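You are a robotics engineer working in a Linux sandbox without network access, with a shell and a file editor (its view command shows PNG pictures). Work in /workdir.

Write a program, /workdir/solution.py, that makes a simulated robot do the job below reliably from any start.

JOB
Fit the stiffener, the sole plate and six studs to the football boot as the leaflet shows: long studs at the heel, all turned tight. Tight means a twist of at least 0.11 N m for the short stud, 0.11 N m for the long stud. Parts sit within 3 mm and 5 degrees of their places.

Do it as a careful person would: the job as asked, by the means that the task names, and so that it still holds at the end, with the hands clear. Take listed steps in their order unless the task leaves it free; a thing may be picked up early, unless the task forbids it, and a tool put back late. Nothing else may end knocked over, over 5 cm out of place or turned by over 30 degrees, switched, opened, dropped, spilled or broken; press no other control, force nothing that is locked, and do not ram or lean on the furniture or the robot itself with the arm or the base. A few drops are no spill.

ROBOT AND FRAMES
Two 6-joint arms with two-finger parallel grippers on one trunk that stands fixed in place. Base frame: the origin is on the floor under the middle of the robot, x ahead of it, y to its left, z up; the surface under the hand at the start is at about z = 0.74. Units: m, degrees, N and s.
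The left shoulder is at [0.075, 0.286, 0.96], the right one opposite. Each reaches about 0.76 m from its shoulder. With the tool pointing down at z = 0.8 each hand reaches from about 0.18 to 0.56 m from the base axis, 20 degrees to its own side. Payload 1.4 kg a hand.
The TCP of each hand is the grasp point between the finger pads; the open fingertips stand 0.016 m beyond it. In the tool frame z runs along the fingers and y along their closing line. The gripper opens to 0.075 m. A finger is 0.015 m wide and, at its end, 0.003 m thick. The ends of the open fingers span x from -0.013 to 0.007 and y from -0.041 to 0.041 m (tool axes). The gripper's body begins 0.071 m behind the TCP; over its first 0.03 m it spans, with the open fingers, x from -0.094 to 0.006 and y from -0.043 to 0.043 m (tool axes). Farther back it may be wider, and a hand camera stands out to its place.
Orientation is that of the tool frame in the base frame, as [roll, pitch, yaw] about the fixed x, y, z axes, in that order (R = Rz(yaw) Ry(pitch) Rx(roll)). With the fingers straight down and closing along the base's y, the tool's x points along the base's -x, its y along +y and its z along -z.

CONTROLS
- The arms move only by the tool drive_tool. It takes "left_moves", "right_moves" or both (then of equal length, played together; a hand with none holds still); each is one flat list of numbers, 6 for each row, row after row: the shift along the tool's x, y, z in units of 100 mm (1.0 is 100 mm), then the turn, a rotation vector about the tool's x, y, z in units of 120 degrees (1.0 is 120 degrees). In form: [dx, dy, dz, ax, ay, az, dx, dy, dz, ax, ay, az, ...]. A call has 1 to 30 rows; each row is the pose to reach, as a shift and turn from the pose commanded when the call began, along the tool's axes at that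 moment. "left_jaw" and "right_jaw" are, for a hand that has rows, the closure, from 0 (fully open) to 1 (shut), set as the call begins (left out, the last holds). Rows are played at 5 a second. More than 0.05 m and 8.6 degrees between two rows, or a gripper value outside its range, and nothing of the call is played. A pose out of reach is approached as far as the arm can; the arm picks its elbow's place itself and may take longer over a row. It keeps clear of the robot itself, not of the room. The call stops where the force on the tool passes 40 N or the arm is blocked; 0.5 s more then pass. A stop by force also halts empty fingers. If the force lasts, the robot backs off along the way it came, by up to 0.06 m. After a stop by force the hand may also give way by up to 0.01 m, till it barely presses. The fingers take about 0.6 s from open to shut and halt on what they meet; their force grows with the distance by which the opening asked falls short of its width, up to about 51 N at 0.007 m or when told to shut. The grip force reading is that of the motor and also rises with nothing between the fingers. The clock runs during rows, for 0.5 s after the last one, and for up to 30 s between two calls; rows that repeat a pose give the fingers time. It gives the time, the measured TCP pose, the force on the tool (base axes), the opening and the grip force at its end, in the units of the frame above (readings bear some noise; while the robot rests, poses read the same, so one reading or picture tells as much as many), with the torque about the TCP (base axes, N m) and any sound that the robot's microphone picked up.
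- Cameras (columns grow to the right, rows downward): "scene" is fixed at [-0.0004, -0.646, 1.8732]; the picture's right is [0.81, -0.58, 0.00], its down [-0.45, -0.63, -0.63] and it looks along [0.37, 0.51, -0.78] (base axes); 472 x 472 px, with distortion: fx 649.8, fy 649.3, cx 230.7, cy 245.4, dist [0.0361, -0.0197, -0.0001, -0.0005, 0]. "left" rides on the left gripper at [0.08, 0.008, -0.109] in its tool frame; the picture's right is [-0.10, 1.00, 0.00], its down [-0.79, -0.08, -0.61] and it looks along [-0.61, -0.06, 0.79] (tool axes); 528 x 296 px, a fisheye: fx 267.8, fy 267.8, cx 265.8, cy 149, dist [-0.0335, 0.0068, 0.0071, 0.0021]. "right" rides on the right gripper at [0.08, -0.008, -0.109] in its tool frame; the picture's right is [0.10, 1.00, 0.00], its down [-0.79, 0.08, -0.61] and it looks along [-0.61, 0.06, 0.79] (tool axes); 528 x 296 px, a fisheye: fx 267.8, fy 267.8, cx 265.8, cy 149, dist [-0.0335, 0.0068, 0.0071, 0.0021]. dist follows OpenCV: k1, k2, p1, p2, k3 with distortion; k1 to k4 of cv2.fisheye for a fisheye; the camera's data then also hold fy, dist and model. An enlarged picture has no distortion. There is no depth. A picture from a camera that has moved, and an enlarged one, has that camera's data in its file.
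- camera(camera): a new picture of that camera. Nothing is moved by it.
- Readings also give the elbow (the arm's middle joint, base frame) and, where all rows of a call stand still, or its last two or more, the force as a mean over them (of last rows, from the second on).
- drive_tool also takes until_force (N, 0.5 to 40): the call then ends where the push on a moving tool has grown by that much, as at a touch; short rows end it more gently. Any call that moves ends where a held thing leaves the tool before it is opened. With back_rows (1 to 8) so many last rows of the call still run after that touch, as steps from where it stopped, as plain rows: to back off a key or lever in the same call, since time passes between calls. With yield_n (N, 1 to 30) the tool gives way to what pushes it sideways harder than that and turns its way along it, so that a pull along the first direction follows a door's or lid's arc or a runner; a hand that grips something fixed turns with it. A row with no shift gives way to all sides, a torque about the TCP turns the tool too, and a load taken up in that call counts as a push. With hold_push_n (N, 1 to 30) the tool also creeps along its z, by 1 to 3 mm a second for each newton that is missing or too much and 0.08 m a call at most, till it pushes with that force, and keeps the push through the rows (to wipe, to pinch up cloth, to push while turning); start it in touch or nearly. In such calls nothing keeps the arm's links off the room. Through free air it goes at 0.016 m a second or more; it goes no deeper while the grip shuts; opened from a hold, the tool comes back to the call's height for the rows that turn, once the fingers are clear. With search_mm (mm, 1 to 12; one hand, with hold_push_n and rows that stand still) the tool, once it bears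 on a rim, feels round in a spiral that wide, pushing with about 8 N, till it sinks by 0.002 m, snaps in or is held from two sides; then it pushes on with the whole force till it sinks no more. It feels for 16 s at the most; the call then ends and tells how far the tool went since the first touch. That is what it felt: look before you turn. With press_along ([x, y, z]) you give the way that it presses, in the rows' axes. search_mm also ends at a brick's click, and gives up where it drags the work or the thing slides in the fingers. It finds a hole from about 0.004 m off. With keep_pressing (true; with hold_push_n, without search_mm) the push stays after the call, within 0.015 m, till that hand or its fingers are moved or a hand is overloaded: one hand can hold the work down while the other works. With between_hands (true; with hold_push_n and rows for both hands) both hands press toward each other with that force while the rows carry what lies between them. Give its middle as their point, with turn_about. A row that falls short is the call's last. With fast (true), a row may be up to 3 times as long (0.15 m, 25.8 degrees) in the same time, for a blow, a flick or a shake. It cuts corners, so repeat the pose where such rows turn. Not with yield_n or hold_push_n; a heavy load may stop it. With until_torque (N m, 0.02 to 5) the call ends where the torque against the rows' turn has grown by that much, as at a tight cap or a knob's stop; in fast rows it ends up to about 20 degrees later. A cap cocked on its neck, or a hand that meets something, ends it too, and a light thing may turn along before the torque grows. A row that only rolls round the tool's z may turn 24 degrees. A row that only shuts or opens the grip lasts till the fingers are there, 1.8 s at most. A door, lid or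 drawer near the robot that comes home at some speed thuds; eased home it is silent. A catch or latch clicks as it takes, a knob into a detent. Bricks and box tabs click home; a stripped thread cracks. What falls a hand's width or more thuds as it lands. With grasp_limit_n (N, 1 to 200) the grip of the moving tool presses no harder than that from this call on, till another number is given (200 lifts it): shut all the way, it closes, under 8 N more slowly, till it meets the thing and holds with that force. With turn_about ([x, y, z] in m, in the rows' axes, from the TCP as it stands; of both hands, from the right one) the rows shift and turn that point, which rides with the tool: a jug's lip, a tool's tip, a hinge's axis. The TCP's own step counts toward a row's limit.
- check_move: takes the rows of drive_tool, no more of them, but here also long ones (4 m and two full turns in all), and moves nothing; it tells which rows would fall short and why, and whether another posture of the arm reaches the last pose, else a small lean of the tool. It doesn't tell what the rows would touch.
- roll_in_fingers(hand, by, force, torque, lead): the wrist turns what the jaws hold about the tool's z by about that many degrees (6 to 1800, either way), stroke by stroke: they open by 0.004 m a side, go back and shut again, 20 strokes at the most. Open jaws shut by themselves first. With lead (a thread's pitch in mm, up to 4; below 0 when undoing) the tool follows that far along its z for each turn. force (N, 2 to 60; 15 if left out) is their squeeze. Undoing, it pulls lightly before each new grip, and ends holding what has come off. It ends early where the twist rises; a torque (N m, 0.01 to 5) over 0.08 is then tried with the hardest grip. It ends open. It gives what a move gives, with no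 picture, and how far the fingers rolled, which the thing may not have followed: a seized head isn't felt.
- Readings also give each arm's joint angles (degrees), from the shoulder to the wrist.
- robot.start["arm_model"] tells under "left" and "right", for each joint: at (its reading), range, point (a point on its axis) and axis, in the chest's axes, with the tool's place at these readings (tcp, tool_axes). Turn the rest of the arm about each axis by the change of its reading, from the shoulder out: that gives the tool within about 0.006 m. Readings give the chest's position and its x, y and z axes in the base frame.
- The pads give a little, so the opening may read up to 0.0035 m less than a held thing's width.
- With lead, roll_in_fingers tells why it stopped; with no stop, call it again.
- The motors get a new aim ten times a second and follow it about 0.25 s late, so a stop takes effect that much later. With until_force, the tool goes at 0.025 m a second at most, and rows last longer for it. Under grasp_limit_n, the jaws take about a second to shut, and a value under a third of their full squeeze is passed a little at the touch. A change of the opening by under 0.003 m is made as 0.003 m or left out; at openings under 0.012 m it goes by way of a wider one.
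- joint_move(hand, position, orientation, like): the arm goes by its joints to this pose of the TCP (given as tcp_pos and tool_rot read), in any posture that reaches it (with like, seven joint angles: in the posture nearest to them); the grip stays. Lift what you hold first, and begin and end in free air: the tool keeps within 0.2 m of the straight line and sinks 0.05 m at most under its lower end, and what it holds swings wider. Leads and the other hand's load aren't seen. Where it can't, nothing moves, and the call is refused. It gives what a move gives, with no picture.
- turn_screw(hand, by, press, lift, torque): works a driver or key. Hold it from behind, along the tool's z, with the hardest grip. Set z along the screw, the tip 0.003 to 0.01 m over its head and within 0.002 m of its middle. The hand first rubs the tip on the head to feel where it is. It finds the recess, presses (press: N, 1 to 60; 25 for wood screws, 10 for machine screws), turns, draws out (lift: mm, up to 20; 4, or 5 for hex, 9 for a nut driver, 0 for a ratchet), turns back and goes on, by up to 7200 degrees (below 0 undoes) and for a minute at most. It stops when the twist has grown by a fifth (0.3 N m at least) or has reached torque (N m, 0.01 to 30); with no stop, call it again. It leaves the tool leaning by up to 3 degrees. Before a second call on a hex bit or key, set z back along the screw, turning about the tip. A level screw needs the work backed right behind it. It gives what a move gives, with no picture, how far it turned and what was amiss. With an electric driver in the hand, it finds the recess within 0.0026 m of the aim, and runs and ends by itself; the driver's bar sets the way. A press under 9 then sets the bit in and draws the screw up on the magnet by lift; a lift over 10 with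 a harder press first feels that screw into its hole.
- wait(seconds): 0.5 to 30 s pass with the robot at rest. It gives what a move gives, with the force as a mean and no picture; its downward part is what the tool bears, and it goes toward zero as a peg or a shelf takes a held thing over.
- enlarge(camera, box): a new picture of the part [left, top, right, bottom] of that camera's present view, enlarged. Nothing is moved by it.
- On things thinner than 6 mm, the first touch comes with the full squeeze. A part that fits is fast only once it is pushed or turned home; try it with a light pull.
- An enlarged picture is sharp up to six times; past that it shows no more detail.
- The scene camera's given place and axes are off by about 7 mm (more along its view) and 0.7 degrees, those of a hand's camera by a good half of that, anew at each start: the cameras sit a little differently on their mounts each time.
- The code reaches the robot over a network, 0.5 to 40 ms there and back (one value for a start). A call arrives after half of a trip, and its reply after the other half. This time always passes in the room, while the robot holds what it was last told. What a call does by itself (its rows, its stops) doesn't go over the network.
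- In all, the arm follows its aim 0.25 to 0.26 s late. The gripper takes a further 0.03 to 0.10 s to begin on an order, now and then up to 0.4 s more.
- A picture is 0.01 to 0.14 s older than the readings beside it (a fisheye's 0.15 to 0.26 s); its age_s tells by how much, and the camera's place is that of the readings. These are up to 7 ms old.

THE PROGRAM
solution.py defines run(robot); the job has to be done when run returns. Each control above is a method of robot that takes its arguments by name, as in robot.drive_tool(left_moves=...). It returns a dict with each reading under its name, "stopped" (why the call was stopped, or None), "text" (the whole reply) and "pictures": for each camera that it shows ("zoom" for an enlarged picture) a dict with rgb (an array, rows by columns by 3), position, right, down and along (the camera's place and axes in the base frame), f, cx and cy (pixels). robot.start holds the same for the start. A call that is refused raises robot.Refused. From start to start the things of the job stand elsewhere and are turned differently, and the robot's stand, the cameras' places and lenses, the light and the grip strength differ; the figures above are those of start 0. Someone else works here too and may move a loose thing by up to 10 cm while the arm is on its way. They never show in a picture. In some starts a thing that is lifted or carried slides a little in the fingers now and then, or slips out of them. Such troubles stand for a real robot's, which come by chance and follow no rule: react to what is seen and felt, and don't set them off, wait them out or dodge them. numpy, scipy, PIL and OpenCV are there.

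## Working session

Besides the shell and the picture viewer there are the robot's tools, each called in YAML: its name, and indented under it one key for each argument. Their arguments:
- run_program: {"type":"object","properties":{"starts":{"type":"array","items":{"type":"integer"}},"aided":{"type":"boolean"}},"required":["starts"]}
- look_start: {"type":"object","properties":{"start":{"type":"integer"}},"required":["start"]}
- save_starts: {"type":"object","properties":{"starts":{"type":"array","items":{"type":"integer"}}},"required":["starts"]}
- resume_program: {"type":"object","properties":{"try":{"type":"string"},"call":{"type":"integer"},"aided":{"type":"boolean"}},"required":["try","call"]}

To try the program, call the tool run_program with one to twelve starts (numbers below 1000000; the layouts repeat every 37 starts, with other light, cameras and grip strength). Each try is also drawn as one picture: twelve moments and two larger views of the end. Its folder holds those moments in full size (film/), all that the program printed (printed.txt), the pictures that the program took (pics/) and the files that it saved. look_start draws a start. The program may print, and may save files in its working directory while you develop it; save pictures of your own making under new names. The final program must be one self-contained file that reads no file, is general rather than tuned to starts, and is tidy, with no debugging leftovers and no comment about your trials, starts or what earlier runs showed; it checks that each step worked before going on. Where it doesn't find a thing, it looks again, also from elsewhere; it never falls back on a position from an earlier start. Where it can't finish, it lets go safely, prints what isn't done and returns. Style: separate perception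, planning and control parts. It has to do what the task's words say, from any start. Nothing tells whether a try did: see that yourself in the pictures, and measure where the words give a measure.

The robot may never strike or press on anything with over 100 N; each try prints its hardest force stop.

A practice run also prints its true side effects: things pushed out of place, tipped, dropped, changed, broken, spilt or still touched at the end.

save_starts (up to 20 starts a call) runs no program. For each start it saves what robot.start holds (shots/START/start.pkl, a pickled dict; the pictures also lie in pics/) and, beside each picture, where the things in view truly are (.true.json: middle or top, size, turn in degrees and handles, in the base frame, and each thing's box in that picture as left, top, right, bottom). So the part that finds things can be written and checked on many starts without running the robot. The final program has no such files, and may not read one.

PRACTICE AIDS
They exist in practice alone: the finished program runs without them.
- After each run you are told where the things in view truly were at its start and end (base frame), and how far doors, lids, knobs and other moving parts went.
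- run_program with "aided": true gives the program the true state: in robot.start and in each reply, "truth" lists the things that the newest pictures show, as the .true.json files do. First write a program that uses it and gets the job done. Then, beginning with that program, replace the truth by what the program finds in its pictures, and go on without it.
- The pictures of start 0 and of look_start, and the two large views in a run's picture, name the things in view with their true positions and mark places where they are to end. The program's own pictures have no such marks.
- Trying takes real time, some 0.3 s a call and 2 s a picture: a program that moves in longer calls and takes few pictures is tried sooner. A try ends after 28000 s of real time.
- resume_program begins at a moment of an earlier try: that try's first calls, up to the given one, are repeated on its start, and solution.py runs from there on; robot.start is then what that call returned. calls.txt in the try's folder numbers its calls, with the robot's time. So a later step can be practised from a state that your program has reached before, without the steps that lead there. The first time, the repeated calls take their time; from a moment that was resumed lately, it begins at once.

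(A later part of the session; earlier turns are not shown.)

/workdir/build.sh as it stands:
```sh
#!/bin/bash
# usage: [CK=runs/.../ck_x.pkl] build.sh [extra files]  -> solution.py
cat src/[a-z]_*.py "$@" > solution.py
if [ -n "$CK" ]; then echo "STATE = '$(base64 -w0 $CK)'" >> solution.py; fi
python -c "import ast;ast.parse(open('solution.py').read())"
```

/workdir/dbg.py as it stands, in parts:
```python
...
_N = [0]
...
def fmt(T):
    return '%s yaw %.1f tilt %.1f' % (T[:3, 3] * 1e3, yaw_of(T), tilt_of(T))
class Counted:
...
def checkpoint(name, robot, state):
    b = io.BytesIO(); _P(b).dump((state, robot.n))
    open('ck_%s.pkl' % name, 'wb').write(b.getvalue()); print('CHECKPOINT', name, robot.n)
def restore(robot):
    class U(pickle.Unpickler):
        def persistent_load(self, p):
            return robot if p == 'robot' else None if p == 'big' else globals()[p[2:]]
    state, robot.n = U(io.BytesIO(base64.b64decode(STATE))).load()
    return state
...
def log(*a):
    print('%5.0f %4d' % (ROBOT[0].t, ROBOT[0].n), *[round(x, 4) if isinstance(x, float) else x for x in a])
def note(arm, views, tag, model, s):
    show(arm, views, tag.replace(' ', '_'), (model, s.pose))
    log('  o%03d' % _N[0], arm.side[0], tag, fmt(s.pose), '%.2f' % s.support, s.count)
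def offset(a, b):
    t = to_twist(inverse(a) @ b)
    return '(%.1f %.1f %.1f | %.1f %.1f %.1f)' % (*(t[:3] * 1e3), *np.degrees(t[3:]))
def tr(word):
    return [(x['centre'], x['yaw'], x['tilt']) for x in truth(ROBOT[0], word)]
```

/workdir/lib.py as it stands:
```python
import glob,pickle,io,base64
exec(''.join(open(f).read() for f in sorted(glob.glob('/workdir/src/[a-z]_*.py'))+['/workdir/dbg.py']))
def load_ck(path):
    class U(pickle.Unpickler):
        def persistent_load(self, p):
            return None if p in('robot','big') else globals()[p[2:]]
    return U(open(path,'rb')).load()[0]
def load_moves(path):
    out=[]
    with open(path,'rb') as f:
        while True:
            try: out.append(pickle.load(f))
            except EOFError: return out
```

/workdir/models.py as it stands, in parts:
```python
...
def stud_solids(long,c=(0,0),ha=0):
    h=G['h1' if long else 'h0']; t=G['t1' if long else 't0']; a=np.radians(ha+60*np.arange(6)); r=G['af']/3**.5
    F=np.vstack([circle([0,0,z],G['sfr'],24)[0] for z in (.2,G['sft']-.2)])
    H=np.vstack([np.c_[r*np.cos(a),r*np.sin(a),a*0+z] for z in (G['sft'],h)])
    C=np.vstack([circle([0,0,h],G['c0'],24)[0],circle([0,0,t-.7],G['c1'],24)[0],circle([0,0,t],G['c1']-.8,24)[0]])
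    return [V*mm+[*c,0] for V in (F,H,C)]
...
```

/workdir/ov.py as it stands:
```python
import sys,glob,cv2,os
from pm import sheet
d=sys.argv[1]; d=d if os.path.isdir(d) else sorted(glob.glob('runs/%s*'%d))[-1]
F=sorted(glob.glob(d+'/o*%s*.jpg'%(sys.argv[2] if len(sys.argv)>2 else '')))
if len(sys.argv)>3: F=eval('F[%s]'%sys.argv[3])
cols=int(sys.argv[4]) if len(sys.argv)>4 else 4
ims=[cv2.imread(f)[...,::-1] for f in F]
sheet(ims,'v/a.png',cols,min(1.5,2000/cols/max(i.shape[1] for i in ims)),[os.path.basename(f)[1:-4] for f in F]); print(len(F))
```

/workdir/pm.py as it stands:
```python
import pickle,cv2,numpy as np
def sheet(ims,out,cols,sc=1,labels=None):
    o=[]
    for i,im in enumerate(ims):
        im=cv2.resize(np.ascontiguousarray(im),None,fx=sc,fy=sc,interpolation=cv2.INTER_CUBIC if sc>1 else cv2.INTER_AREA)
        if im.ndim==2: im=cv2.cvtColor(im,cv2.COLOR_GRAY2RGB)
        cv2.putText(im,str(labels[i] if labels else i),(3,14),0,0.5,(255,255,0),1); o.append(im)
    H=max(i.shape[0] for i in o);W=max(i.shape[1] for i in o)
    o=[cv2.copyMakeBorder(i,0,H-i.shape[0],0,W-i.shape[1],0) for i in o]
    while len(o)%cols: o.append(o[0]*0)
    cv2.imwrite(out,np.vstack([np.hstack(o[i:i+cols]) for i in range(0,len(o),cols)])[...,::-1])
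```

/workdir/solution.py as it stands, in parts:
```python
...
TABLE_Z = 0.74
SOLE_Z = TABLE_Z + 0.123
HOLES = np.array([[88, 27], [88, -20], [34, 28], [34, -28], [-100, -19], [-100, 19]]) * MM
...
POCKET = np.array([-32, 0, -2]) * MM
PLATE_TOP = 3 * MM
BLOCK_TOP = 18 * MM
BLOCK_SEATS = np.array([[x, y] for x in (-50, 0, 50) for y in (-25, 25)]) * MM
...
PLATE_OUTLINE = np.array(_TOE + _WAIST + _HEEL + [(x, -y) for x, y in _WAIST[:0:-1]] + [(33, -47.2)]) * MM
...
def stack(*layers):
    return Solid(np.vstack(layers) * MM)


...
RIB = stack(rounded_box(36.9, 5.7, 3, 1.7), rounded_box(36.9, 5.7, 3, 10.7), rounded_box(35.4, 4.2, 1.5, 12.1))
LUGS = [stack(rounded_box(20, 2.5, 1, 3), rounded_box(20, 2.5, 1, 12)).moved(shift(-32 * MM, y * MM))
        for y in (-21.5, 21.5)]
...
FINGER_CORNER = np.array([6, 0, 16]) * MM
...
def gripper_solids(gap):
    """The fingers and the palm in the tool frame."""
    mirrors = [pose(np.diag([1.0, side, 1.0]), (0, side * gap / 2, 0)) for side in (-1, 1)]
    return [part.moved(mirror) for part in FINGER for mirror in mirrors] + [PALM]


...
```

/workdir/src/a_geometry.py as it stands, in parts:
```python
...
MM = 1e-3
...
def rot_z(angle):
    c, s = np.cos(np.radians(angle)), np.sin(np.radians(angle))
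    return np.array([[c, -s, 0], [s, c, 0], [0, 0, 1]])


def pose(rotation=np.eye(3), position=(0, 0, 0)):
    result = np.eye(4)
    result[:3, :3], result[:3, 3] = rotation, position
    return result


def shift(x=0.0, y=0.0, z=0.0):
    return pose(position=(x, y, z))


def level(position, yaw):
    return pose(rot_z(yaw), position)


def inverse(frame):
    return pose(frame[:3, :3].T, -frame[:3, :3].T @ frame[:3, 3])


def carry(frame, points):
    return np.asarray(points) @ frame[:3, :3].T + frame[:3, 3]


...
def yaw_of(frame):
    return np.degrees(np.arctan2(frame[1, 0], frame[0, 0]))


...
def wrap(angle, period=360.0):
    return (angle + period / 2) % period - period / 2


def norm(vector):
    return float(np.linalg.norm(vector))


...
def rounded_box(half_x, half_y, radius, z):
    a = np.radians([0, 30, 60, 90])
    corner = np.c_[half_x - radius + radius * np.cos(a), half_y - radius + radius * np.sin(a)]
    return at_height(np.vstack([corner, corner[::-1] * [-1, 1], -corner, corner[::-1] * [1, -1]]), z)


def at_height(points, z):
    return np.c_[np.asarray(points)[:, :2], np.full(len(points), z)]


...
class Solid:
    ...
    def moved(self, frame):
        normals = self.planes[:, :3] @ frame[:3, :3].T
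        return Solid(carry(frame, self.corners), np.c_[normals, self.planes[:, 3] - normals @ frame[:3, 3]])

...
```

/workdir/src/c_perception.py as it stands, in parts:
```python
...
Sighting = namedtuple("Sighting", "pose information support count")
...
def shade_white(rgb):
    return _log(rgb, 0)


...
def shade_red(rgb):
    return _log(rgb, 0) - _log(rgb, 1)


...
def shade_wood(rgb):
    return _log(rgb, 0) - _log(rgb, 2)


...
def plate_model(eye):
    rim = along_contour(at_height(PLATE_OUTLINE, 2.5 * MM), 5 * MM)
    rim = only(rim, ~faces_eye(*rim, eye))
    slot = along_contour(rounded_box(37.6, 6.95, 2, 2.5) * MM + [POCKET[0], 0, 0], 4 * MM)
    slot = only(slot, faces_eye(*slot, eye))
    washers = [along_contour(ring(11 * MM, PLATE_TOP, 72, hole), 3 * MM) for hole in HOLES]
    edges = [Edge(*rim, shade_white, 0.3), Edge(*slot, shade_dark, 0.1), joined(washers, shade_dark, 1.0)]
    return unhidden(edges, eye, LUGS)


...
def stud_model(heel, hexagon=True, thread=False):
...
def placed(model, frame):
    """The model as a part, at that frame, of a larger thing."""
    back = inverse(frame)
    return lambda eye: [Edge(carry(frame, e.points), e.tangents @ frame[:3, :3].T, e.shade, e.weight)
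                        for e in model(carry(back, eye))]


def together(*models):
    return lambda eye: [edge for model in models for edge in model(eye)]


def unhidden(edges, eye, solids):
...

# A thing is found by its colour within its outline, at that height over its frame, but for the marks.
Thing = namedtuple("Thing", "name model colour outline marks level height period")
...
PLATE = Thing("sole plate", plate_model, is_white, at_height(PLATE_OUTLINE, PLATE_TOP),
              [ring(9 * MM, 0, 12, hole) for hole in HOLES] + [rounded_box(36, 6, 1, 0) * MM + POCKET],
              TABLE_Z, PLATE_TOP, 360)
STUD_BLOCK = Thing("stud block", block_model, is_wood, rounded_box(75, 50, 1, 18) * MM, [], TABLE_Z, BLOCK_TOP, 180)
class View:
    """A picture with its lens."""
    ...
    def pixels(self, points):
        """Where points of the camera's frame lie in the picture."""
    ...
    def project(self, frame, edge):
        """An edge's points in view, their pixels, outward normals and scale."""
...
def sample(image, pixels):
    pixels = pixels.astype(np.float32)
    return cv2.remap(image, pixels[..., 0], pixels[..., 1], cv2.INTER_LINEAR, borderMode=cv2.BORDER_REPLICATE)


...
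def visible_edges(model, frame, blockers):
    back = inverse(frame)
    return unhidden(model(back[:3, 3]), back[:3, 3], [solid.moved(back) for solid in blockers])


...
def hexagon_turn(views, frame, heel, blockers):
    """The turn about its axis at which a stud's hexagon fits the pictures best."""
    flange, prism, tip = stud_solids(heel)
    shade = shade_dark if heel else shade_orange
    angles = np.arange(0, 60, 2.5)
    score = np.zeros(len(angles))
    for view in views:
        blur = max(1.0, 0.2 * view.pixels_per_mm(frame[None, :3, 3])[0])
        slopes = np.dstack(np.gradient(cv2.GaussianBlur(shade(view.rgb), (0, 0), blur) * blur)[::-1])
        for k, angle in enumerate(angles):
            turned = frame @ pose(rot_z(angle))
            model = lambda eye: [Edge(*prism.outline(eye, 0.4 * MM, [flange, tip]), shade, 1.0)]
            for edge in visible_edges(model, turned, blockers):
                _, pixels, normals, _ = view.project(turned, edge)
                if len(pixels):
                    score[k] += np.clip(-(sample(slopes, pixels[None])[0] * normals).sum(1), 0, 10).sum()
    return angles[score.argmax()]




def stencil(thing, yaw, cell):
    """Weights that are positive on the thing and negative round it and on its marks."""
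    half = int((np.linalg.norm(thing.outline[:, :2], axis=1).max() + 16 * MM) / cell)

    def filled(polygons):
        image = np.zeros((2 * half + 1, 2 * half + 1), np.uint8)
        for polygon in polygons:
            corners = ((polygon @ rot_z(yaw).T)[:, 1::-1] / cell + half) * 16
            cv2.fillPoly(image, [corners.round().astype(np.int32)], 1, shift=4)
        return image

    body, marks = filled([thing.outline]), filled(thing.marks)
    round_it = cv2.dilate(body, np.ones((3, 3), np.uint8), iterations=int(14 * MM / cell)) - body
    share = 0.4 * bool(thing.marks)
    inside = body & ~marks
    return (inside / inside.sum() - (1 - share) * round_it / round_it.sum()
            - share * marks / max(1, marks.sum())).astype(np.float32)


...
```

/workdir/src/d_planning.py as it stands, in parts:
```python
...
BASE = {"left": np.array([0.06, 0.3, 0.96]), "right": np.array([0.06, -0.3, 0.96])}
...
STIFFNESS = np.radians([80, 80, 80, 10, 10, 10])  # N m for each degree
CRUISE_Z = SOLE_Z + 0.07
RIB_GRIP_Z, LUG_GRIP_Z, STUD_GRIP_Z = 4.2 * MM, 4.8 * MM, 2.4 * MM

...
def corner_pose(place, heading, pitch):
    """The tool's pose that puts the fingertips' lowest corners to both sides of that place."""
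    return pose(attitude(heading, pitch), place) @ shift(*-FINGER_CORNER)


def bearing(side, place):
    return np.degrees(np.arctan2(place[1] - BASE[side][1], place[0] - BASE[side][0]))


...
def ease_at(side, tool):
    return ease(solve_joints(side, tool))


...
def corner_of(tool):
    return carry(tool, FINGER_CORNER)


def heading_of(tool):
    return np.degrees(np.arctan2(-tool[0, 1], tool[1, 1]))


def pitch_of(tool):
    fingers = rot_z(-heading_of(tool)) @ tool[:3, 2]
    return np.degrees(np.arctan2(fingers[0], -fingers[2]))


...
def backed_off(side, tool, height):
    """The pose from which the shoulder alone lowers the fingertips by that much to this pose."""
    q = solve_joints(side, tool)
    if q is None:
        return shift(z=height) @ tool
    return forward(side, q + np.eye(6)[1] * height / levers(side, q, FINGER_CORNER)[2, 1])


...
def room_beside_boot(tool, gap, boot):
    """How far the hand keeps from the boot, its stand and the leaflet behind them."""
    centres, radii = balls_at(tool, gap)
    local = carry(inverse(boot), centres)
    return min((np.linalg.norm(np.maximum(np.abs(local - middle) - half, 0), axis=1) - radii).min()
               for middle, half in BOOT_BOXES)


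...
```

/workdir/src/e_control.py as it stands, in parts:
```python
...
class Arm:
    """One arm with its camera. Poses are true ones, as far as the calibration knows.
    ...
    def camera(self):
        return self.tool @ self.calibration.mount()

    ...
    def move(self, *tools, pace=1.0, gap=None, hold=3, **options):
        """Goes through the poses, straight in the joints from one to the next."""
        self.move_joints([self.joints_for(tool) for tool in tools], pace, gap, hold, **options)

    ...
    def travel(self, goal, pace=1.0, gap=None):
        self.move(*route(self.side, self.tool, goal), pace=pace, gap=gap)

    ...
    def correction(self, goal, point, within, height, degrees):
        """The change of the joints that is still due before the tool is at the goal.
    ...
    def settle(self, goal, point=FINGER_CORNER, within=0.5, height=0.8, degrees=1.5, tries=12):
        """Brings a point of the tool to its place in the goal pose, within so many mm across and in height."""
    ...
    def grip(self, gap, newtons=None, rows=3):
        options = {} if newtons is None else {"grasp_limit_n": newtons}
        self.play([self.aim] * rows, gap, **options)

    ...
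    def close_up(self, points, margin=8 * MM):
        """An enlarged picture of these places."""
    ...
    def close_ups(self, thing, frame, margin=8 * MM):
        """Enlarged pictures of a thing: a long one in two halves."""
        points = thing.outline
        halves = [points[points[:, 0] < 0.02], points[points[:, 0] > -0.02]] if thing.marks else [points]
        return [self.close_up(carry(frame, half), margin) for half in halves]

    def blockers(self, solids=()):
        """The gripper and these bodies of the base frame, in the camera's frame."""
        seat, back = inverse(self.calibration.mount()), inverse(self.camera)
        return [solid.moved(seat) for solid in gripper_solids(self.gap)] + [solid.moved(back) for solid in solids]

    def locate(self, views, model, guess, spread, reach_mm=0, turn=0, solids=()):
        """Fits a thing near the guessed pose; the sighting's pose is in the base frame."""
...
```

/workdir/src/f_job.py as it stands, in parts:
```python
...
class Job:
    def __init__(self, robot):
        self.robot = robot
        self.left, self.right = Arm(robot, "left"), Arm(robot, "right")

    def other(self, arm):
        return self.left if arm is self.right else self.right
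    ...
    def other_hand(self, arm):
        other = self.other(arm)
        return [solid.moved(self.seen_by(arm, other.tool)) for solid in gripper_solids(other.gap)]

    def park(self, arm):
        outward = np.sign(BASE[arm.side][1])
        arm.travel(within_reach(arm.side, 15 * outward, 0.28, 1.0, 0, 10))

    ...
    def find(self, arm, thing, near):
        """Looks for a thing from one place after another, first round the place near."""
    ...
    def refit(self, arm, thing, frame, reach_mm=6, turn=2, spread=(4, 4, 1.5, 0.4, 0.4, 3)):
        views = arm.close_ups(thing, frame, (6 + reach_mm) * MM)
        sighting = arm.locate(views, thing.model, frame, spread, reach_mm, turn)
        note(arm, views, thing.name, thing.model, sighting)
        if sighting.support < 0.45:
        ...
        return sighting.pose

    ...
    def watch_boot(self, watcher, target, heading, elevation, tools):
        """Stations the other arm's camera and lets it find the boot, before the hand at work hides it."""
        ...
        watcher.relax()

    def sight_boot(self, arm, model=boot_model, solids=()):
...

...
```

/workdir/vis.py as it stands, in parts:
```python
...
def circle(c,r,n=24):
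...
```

View /workdir/v/a.png

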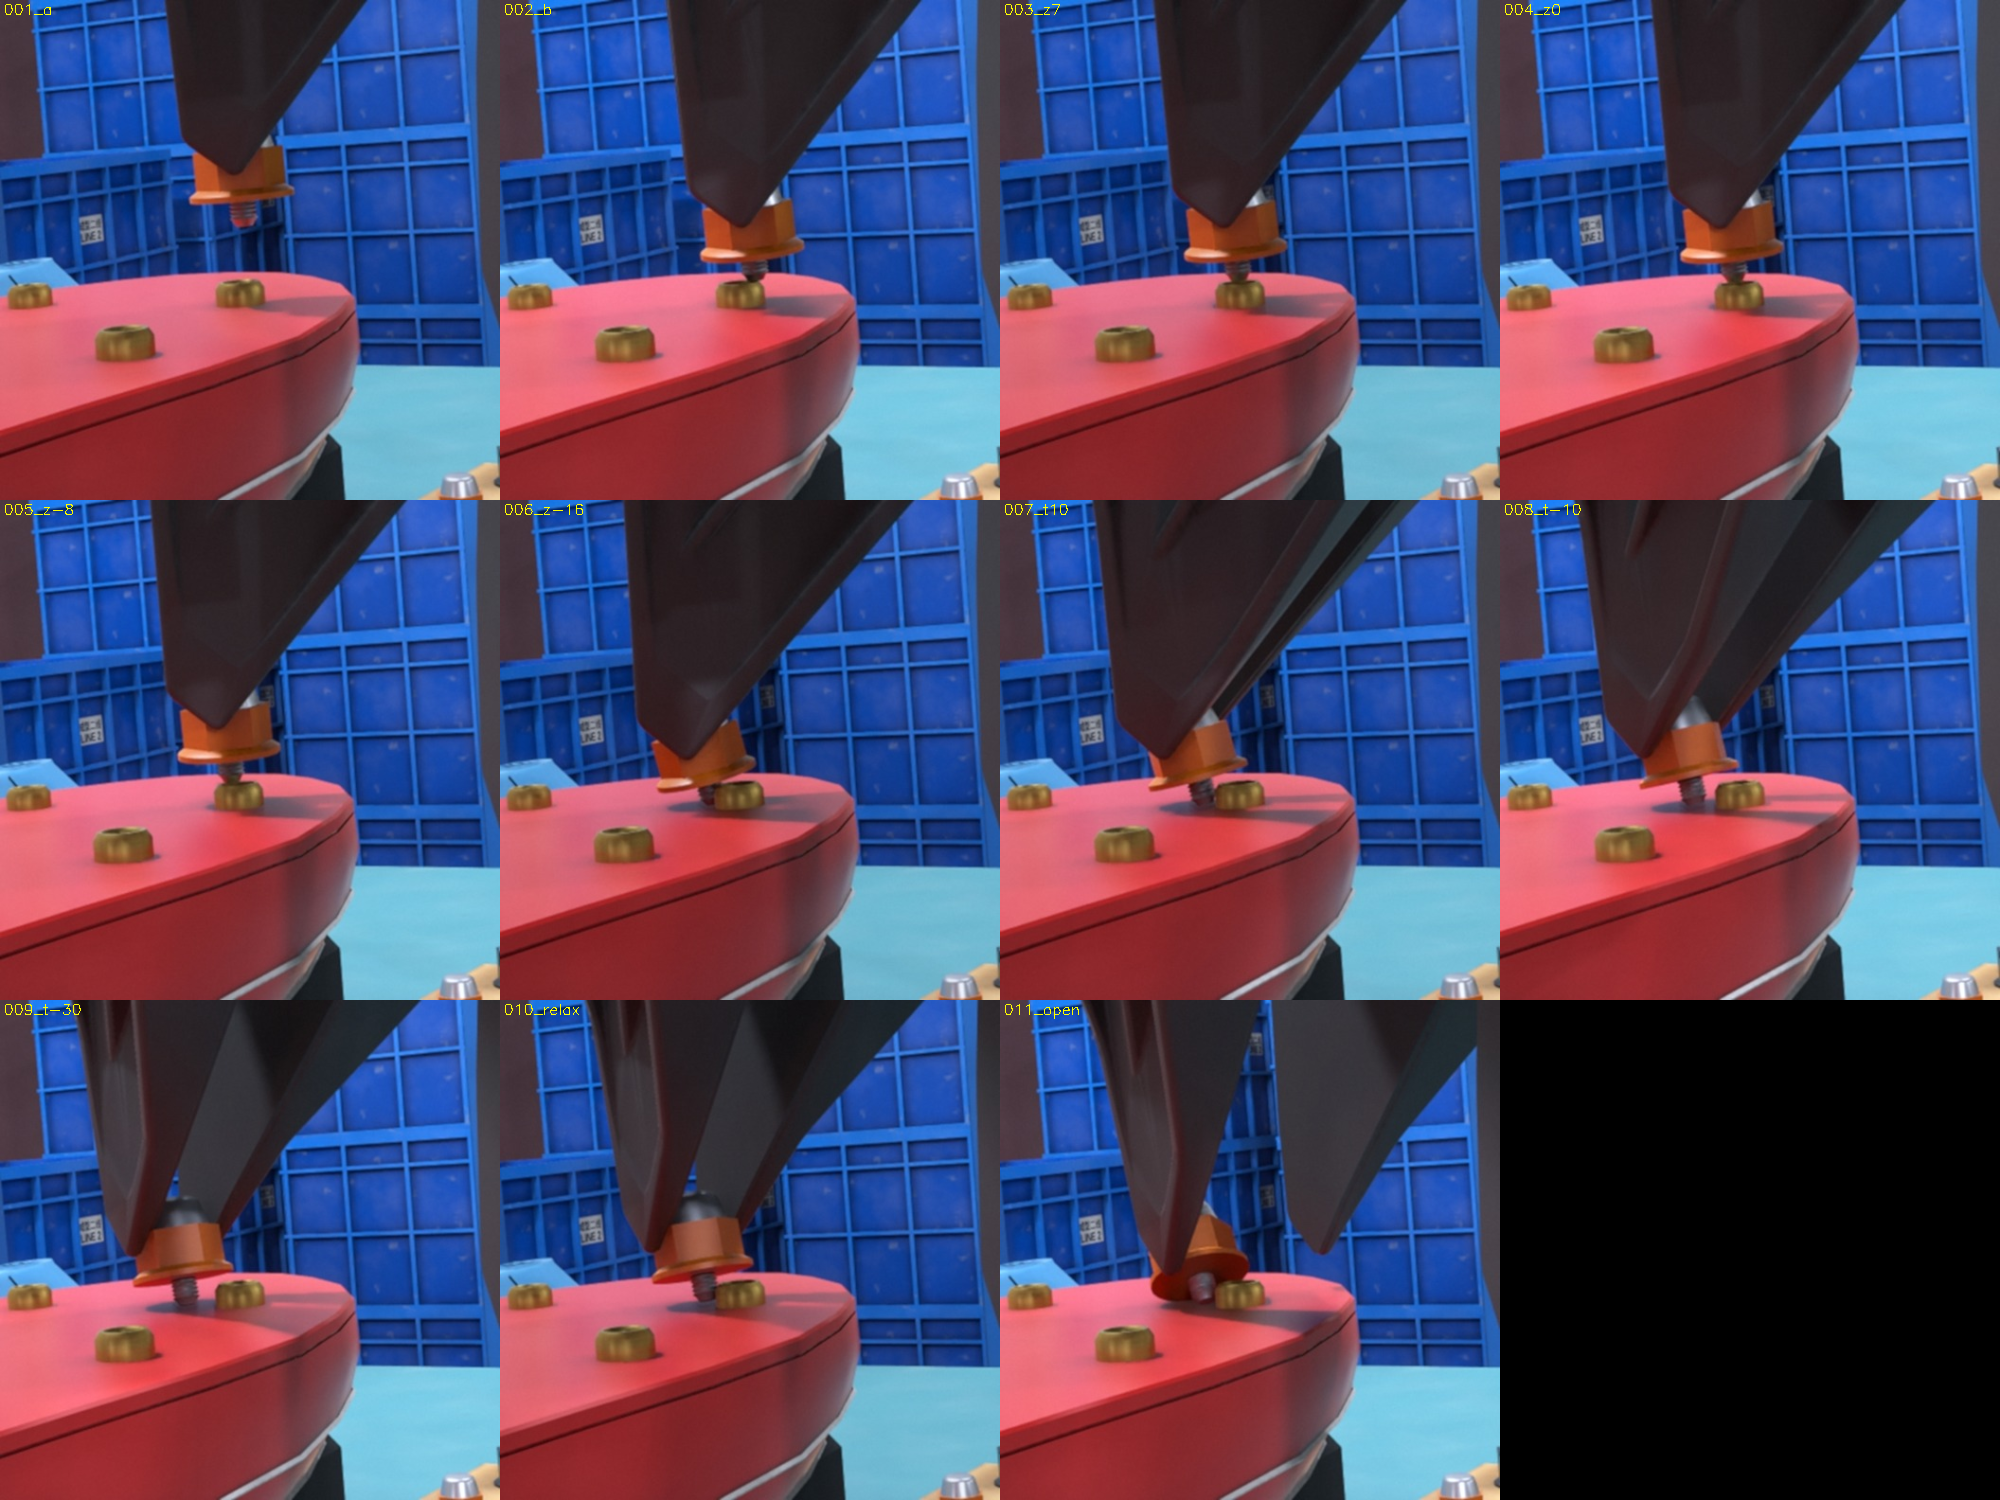

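```bash
cd /workdir && python - <<'EOF'
import re
def sub(f,a,b,n=1):
    s=open(f).read(); assert a in s,(f,a); open(f,'w').write(s.replace(a,b) if n==0 else s.replace(a,b,n))
sub('src/b_shapes.py','SOLE_Z = TABLE_Z + 0.123','SOLE_Z = TABLE_Z + 0.125')
sub('src/b_shapes.py','PLATE_TOP = 3 * MM','PLATE_TOP = 5.1 * MM')
sub('src/b_shapes.py','LUGS = [stack(rounded_box(20, 2.5, 1, 3), rounded_box(20, 2.5, 1, 12))','LUGS = [stack(rounded_box(20, 2.5, 1, 4), rounded_box(20, 2.5, 1, 12))')
sub('src/c_perception.py','at_height(PLATE_OUTLINE, 2.5 * MM)','at_height(PLATE_OUTLINE, 4.6 * MM)')
sub('src/c_perception.py','rounded_box(37.6, 6.95, 2, 2.5)','rounded_box(37.6, 6.95, 2, 4.6)')
sub('src/d_planning.py','4.2 * MM, 4.8 * MM, 2.4 * MM','4.2 * MM, 6.9 * MM, 2.4 * MM')
sub('src/d_planning.py','CRUISE_Z = SOLE_Z + 0.07','CRUISE_Z = SOLE_Z + 0.068')
sub('dbg.py',"""def note(arm, views, tag, model, s):
""","""def dump(arm, views, tag, frame, **more):
    with open('notes.pkl', 'ab') as f:
        pickle.dump(dict(n=_N[0], tag=tag, side=arm.side, camera=arm.camera, tool=arm.tool, gap=arm.gap, frame=frame, boot=arm.boot if arm.calibration.first_boot is not None else None,
                         views=[v.__dict__ | {'rgb': cv2.imencode('.jpg', v.rgb.astype(np.uint8), [cv2.IMWRITE_JPEG_QUALITY, 97, cv2.IMWRITE_JPEG_SAMPLING_FACTOR, cv2.IMWRITE_JPEG_SAMPLING_FACTOR_444])[1]} for v in views], **more), f)
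def note(arm, views, tag, model, s):
""")
sub('dbg.py',"""    log('  o%03d' % _N[0]""","""    dump(arm, views, tag, s.pose)
    log('  o%03d' % _N[0]""")
open('lib.py','a').write('''
def rundir(d): return d if os.path.isdir(d) else sorted(glob.glob('/workdir/runs/%s*'%d))[-1]
def load_notes(d):
    out=load_moves(rundir(d)+'/notes.pkl')
    for n in out:
        vs=[]
        for v in n['views']:
            w=View.__new__(View); w.__dict__.update(v); w.rgb=cv2.imdecode(v['rgb'],1).astype(np.float32); vs.append(w)
        n['views']=vs
        n['blockers']=[s.moved(inverse(n['camera'])@n['tool']) for s in gripper_solids(n['gap'])]
        n['local']=inverse(n['camera'])@n['frame']
    return out
def overlay(view,frame,model,blockers=(),sc=1):
    im=cv2.resize(view.rgb.astype(np.uint8),None,fx=sc,fy=sc,interpolation=cv2.INTER_CUBIC)
    for e in visible_edges(model,frame,blockers):
        for p in view.project(frame,e)[1]: cv2.circle(im,tuple(int(round(((v+.5)*sc-.5)*16)) for v in p),14,(0,255,0),-1,cv2.LINE_AA,4)
    return im[::-1,::-1]
''')
EOF
cat > exp7.py <<'EOF'

def run(robot):
    robot = Counted(robot); job = restore(robot); a, l = job.right, job.left
    views = l.close_ups(PLATE, l.boot, 4 * MM); s = l.locate(views, plate_model, l.boot, (2, 2, 2, .5, .5, .5), 4); note(l, views, 'plate', plate_model, s)
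    job.park(l)
    block = job.find(a, STUD_BLOCK, BASE['right'] + [0.4, 0.05, 0])
    heel = [False, False, True, False, False, True]
    if yaw_of(block) > 0: block = block @ pose(rot_z(180))
    model = together(block_model, *[placed(stud_model(h, False), shift(*s, BLOCK_TOP)) for s, h in zip(BLOCK_SEATS, heel)])
    views = a.close_ups(STUD_BLOCK, block); s = a.locate(views, model, block, (5, 5, 5, .5, .5, 2), 6, 1); note(a, views, 'block', model, s); block = s.pose
    seat = carry(block, [*BLOCK_SEATS[0], BLOCK_TOP])
    a.travel(backed_off('right', corner_pose(seat, -7, 40), .035), gap=.032)
    views = a.close_ups(STUD_BLOCK, block); s = a.locate(views, model, block, (5, 5, 5, .5, .5, 2), 6, 1); note(a, views, 'block', model, s); block = s.pose
    a.move(backed_off('right', corner_pose(seat, -7, 40), .012), pace=.3)
    views = a.close_ups(STUD_BLOCK, block); s = a.locate(views, model, block, (5, 5, 5, .5, .5, 2), 6, 1); note(a, views, 'block', model, s); block = s.pose
    job.block = block
    checkpoint('block', robot, job)
EOF
CK=runs/019_start1/ck_plate.pkl ./build.sh dbg.py exp7.py
```

```text
(no output)
```

resume_program:
  try: "runs/019_start1"
  call: 230
  aided: true

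```text
start 1: the program ran to its end; ended at 247 s after 11 calls; force stops 0; side effects: none; picture: runs/020_start1/film.png
truly, at the start (base frame, m): stiffener middle [0.495, 0.224, 0.746], turned -111.0 degrees; sole plate middle [0.362, 0.278, 0.746], turned -75.0 degrees; short stud middle [0.51, -0.268, 0.763], turned -97.0 degrees; short stud middle [0.499, -0.367, 0.763], turned -97.0 degrees; short stud middle [0.56, -0.274, 0.763], turned -97.0 degrees; short stud middle [0.554, -0.323, 0.763], turned -97.0 degrees; long stud middle [0.505, -0.317, 0.765], turned -97.0 degrees; long stud middle [0.548, -0.373, 0.765], turned -97.0 degrees
truly, at the end (base frame, m): stiffener middle [0.531, 0.031, 0.869], turned -90.0 degrees; sole plate middle [0.531, 0.0, 0.871], turned -90.0 degrees; short stud middle [0.51, -0.268, 0.763], turned -97.0 degrees; short stud middle [0.499, -0.367, 0.763], turned -97.0 degrees; short stud middle [0.56, -0.274, 0.763], turned -97.0 degrees; short stud middle [0.554, -0.323, 0.763], turned -97.0 degrees; long stud middle [0.505, -0.317, 0.765], turned -97.0 degrees; long stud middle [0.548, -0.373, 0.765], turned -97.0 degrees; stud block middle [0.529, -0.32, 0.749], turned -97.0 degrees; leaflet middle [0.81, -0.075, 0.873], turned -101.0 degrees; shoe last middle [0.809, -0.481, 0.788], turned -86.0 degrees
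    0  232   o002 l plate [529.85   2.09 861.63] yaw -89.6 tilt 0.5 0.93 265
  241  236   o003 r spot stud block [ 542.91 -312.5   736.94] yaw 83.8 tilt 0.9 0.98 131
  241  237   o004 r block [ 543.07 -312.31  736.73] yaw -96.1 tilt 0.7 0.82 378
  245  239   o005 r block [ 543.87 -313.11  735.26] yaw -96.4 tilt 0.6 0.87 384
  247  241   o006 r block [ 543.82 -313.76  734.98] yaw -96.4 tilt 0.6 0.83 363
CHECKPOINT block 241
```

```bash
cd /workdir && python ov.py 020 "" "0:12" 3
```

```text
6
```

View /workdir/v/a.png

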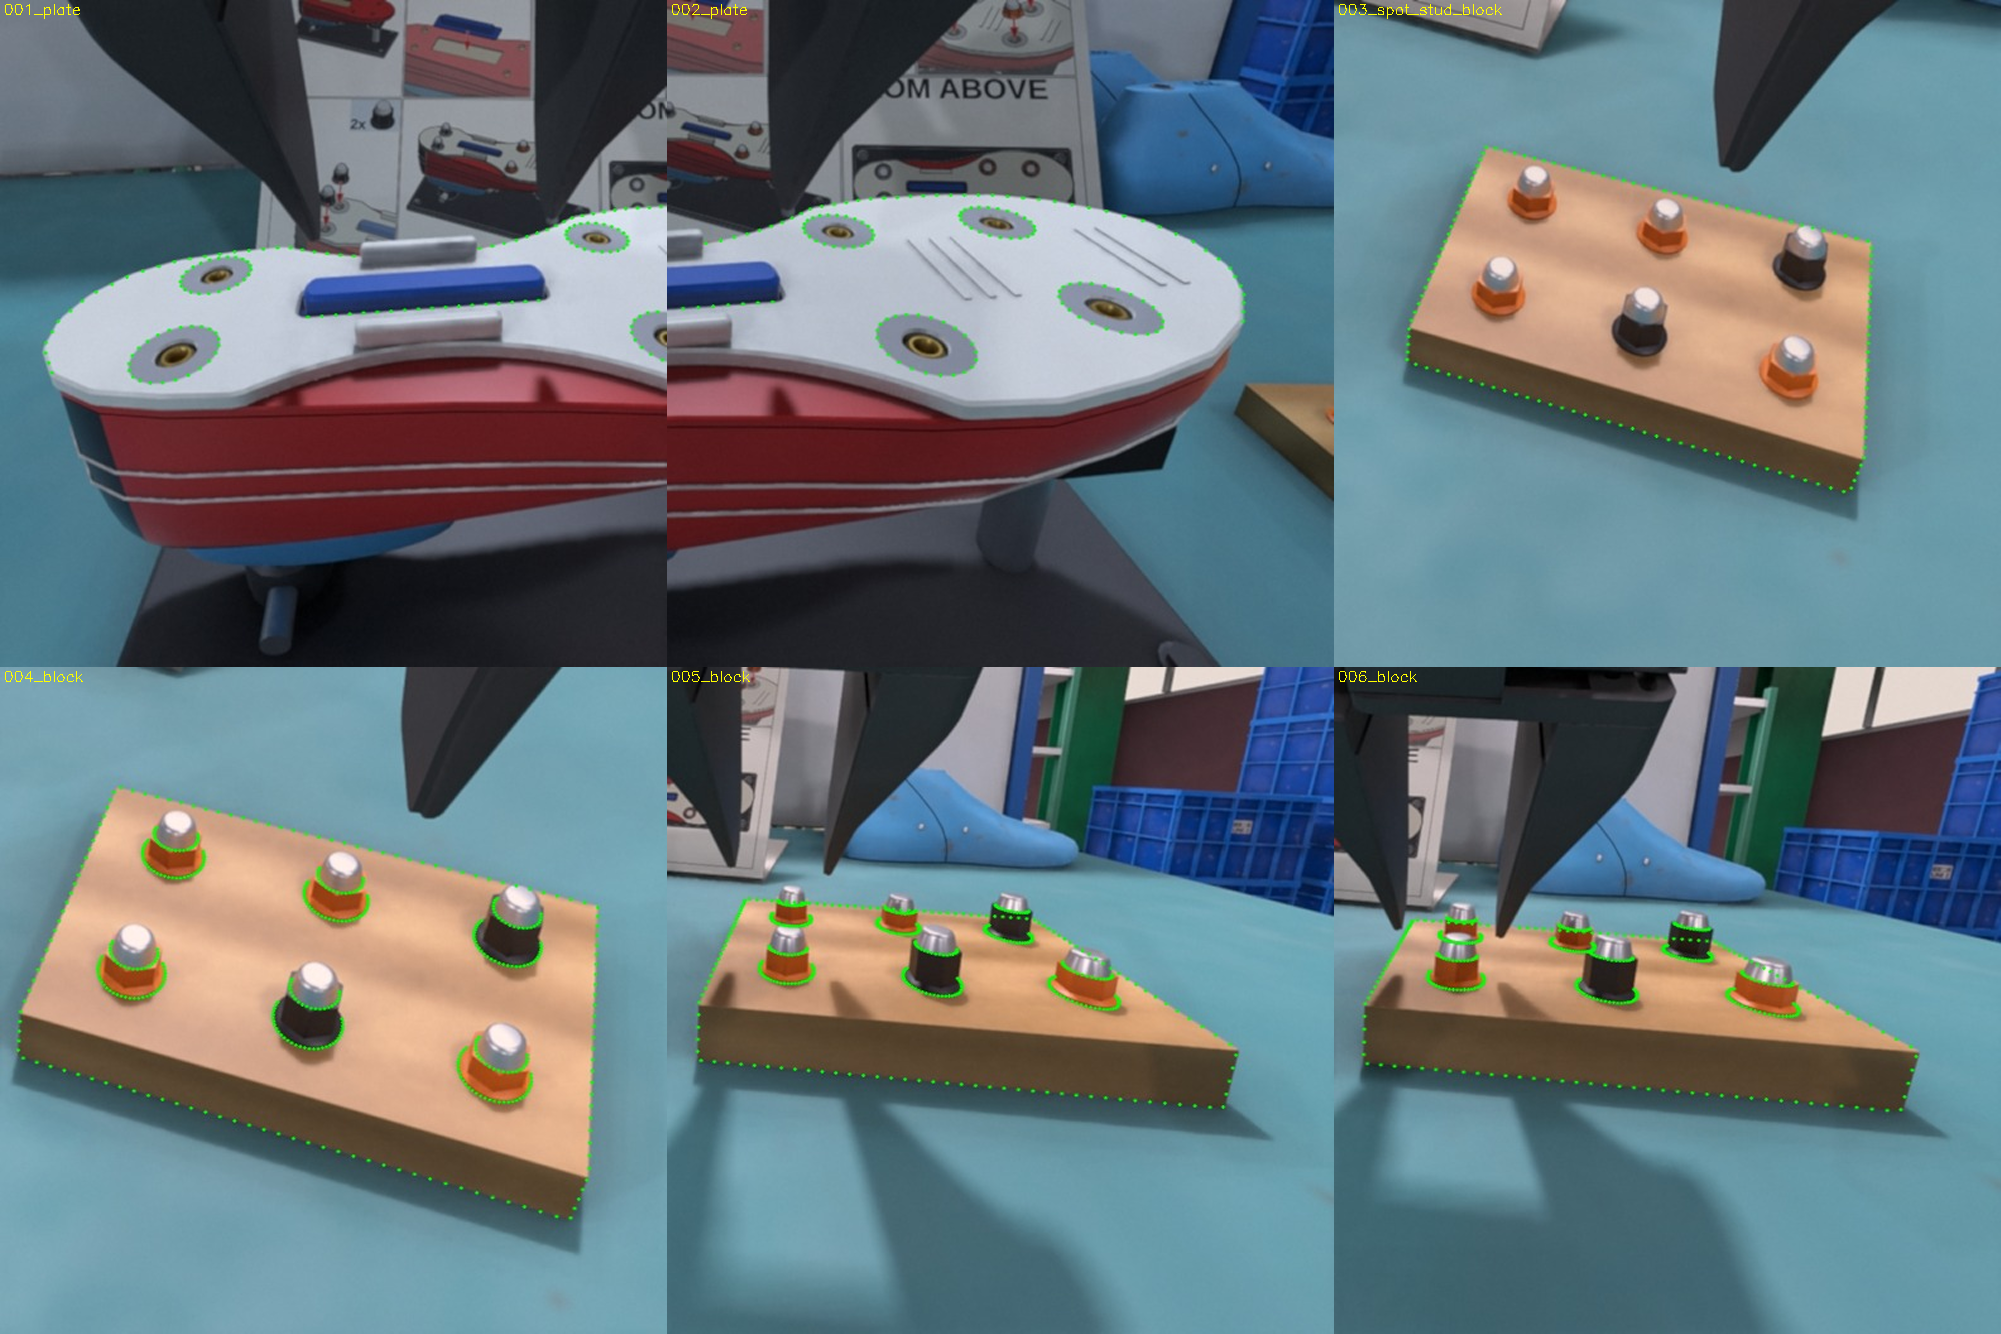

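```bash
cd /workdir && cat > t1.py <<'EOF'
from lib import *
N=load_notes('020')
for n in N[1:]:
    fr=n['local']; eye=inverse(fr)[:3,3]; v=n['views'][0]
    print(n['tag'])
    for s in BLOCK_SEATS:
        a=np.degrees(np.arctan2(eye[1]-s[1],eye[0]-s[0]))
        pts=np.array([[*s,BLOCK_TOP+z*MM]+rot_z(a+d)@[7.5*MM,0,0] for d in (-40,-20,0,20,40) for z in (2,3.5,5)])
        c=np.median(sample(v.rgb,v.pixels(carry(fr,pts))[None])[0],0)
        pts=np.array([[*s,BLOCK_TOP]+rot_z(a+d)@[15*MM,0,0] for d in (-90,-60,-40,-20,0,20,40,60,90)])
        w=np.median(sample(v.rgb,v.pixels(carry(fr,pts))[None])[0],0)
        print(c,w,'red %.0f %.0f'%(shade_red(c),shade_red(w)),'wood %.0f %.0f'%(shade_wood(c),shade_wood(w)), 'white %.0f'%(shade_white(c)-shade_white(w)))
EOF
python t1.py
```

```text
spot stud block
[43.62 31.19 28.07] [210. 164. 130.] red 13 13 wood 17 26 white -77
[150.46  65.46  20.7 ] [209.52 163.   130.01] red 41 14 wood 86 26 white -18
[138.79  57.75  19.  ] [209.72 162.72 131.72] red 43 14 wood 84 25 white -22
[39.08 29.41 25.81] [203.05 158.05 132.44] red 11 14 wood 15 23 white -80
[130.22  53.22  17.68] [207.19 163.19 134.12] red 43 13 wood 83 23 white -25
[138.06  59.31  17.33] [199.44 156.   133.  ] red 41 13 wood 87 22 white -20
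block
[147.32  62.78  18.34] [214.44 167.   141.31] red 42 14 wood 88 22 white -20
[143.31  59.9   19.44] [218.17 171.17 142.95] red 43 13 wood 85 23 white -23
[43.44 32.94 28.69] [215.98 168.98 141.  ] red 11 13 wood 16 23 white -79
[151.22  62.24  21.56] [224.25 173.25 140.78] red 44 14 wood 85 25 white -21
[162.46  71.26  23.  ] [223.72 173.72 138.69] red 42 14 wood 87 26 white -17
[48.   36.06 32.18] [225.28 175.35 139.21] red 12 14 wood 16 26 white -77
block
[140.88  60.76  18.62] [194.84 147.88 116.62] red 41 15 wood 86 27 white -17
[138.25  55.62  19.  ] [228.25 178.88 144.13] red 44 13 wood 84 25 white -27
[40.31 32.17 27.58] [200.75 149.93 108.34] red 9 16 wood 14 33 white -78
[143.85  60.62  20.38] [206.12 154.12 128.19] red 43 16 wood 84 25 white -19
[161.21  69.83  24.4 ] [215.84 162.75 117.75] red 42 15 wood 84 32 white -16
[43.13 35.51 33.27] [211.61 160.86 114.86] red 8 15 wood 10 32 white -78
block
[124.91  53.75  15.38] [184.22 141.22 113.  ] red 41 14 wood 85 26 white -21
[148.66 112.17 111.88] [208.84 173.82 147.67] red 15 10 wood 15 19 white -18
[37.5  30.47 28.94] [195.25 147.   107.  ] red 8 15 wood 10 32 white -79
[127.7   52.84  15.92] [198.84 162.88 126.59] red 42 11 wood 85 24 white -24
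[158.64  69.47  25.47] [212.03 159.   116.06] red 41 16 wood 82 32 white -16
[38.06 32.02 31.07] [209.88 158.92 116.86] red 7 15 wood 8 31 white -83
```

```bash
cd /workdir && python - <<'EOF'
def sub(f,a,b,n=1):
    s=open(f).read(); assert a in s,(f,a); open(f,'w').write(s.replace(a,b) if n==0 else s.replace(a,b,n))
sub('src/c_perception.py','''# A thing is found by its colour''','''def studs_at(frames):
    """The bodies of studs, given as pairs of a frame and whether the stud is a long one."""
    return [solid.moved(frame) for frame, heel in frames for solid in stud_solids(heel)]


def stocked_block_model(stock):
    """The block with its studs; stock tells for each filled seat whether the stud is a long one."""
    studs = [(shift(*BLOCK_SEATS[seat], BLOCK_TOP), heel) for seat, heel in stock.items()]
    bodies = [studs_at([stud]) for stud in studs]
    models = [placed(stud_model(heel, hexagon=False), frame) for frame, heel in studs] + [block_model]
    return lambda eye: [edge for k, model in enumerate(models)
                        for edge in unhidden(model(eye), eye, sum(bodies[:k] + bodies[k + 1:], []))]


# A thing is found by its colour''')
sub('src/c_perception.py','''def stencil(''','''def stock_in(view, frame):
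    """Which seats of the block hold a stud, and whether it is a long, dark one."""
    eye, stock = inverse(frame)[:3, 3], {}
    for seat, place in enumerate(at_height(BLOCK_SEATS, BLOCK_TOP)):
        toward = np.degrees(np.arctan2(*(eye - place)[1::-1]))
        stud, wood = (np.median(sample(view.rgb, view.pixels(carry(frame, place + np.array(
            [rot_z(toward + turn) @ [radius, 0, z] for turn in range(-40, 41, 10)]) * MM))[None])[0], 0)
            for radius, z in ((7.5, 3.5), (15, 0)))
        if shade_wood(stud) - shade_wood(wood) > 28:
            stock[seat] = False
        elif shade_white(stud) - shade_white(wood) < -45:
            stock[seat] = True
    return stock


def stencil(''')
sub('src/c_perception.py','''    return angles[score.argmax()]



''','''    return angles[score.argmax()]

''')
open('src/d_planning.py','a').write('''

def stud_grasp(side, stud, pitch, boot):
    """The pose that takes a standing stud by two flats, in the easiest posture."""
    place = carry(stud, [0, 0, STUD_GRIP_Z])
    ahead = bearing(side, place)
    nearest = wrap(yaw_of(stud) - ahead, 60)
    tools = {swing: corner_pose(place, ahead + swing, pitch) for swing in nearest + np.array([-60, 0, 60])}
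    return tools[max(tools, key=lambda swing: min(8, ease_at(side, tools[swing]), (room_beside_boot(
        tools[swing], 0.032, boot) - 0.01) / MM) - 0.05 * abs(swing))]
''')
open('src/f_job.py','a').write('''
    # ---- the studs

    def survey_block(self):
        arm = self.right
        near = BASE[arm.side] + [0.4, 0.05, 0] if self.block is None else self.block[:3, 3]
        self.block = self.find(arm, STUD_BLOCK, near)
        self.stock = stock_in(arm.close_ups(STUD_BLOCK, self.block)[0], inverse(arm.camera) @ self.block)
        log("stock", self.stock)

    def sight_stud_in_block(self, seat, reach_mm, turn):
        """The pose of a stud in the block, turned as its hexagon is."""
        arm, heel = self.right, self.stock[seat]
        thing = STUD_BLOCK._replace(model=stocked_block_model(self.stock))
        self.block = self.refit(arm, thing, self.block, reach_mm, turn, (5, 5, 4, 0.5, 0.5, 3))
        return self.block @ shift(*BLOCK_SEATS[seat], BLOCK_TOP)

    def take_stud(self, heel, pitch):
        """Takes the nearest stud of that kind from the block; gives its pose in the hand."""
        arm = self.right
        seats = {seat: self.block @ shift(*BLOCK_SEATS[seat], BLOCK_TOP) for seat in self.stock}
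        seat = min((seat for seat in seats if self.stock[seat] == heel),
                   key=lambda seat: norm(seats[seat][:3, 3] - BASE[arm.side]))
        place = seats[seat][:3, 3]
        arm.travel(backed_off(arm.side, corner_pose(place, bearing(arm.side, place), pitch), 0.05), gap=0.034)
        stud = self.sight_stud_in_block(seat, 14, 4)
        views = [arm.close_up([carry(stud, [0, 0, 6 * MM])], 14 * MM)]
        stud = arm.locate(views, stud_model(heel, hexagon=False), stud, (1, 1, 1, 0.2, 0.2, 0.01)).pose
        turn = pose(rot_z(hexagon_turn(views, inverse(arm.camera) @ stud, heel, arm.blockers())))
        note(arm, views, "hex", stud_model(heel), Sighting(stud @ turn, 0, 0, 0))
        stud = self.block @ shift(*BLOCK_SEATS[seat], BLOCK_TOP) @ turn
        heading = heading_of(stud_grasp(arm.side, stud, pitch, arm.boot))
        for height in (0.03, 0.008):
            arm.move(shift(z=height) @ corner_pose(carry(stud, [0, 0, STUD_GRIP_Z]), heading, pitch), pace=0.4)
        for _ in range(4):
            stud = self.sight_stud_in_block(seat, 3, 1) @ turn
            goal = corner_pose(carry(stud, [0, 0, STUD_GRIP_Z]), heading, pitch)
            log("approach", offset(level(corner_of(goal), heading), level(corner_of(arm.tool), heading_of(arm.tool))), pitch_of(arm.tool))
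            if not arm.correction(goal, FINGER_CORNER, 0.7, 0.6, 3).any():
                break
            arm.settle(goal, within=0.5, height=0.4, degrees=3)
        arm.grip(0.0, 200, rows=6)
        log("gap", arm.gap)
        held = inverse(arm.tool) @ stud
        arm.move(*[shift(z=height) @ arm.tool for height in (0.01, 0.02, 0.04)], pace=0.3)
        del self.stock[seat]
        return held
''')
sub('src/f_job.py','''Arm(robot, "right")
''','''Arm(robot, "right")
        self.block, self.stock = None, {}
''')
EOF
cat > exp8.py <<'EOF'

def run(robot):
    robot = Counted(robot); job = restore(robot); a, l = job.right, job.left
    job.survey_block()
    held = job.take_stud(False, 40); log(fmt(held), tr('short'))
    views = [a.close_up([carry(a.tool @ held, [0, 0, .004])], 14 * MM)]
    s = a.locate(views, stud_model(False, thread=True), a.tool @ held, (1, 1, 1, 2, 2, 5)); note(a, views, 'held', stud_model(False), s)
    log(offset(a.tool @ held, s.pose))
    seat = shift(*HOLES[0], PLATE_TOP)
    hover = corner_pose(carry(a.boot @ seat, [0, 0, .010]), 30, 40)
    tools = [corner_pose(carry(a.boot @ seat, [0, 0, z]), h, 40) for h in (-30, 0, 30, 70) for z in (0, .05)]
    job.watch_boot(l, seat[:3, 3], -60, 27, tools)
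    log('watcher', l.camera[:3, 3], heading_of(l.tool), pitch_of(l.tool))
    boot = job.sight_boot(l, plate_model)
    a.travel(backed_off('right', hover, .02))
    a.move(hover, pace=.3)
    for arm in (a, l):
        b = job.sight_boot(arm, plate_model, job.other_hand(arm) + studs_at([(arm.boot @ inverse(a.boot) @ a.tool @ held, False)]))
        guess = b.pose @ inverse(a.boot) @ a.tool @ held
        views = [arm.close_up([carry(guess, [0, 0, -.002])], 16 * MM)]
        s = arm.locate(views, stud_model(False, thread=True), guess, (2, 2, 2, 2, 2, 3), 3, 0, job.other_hand(arm)); note(arm, views, 'held', together(stud_model(False), placed(plate_model, inverse(s.pose) @ b.pose)), s)
        log(offset(seat, inverse(b.pose) @ s.pose), offset(seat, inverse(b.pose) @ guess))
    job.held = held
    checkpoint('hover', robot, job)
EOF
CK=runs/020_start1/ck_block.pkl ./build.sh dbg.py exp8.py
```

```text
(no output)
```

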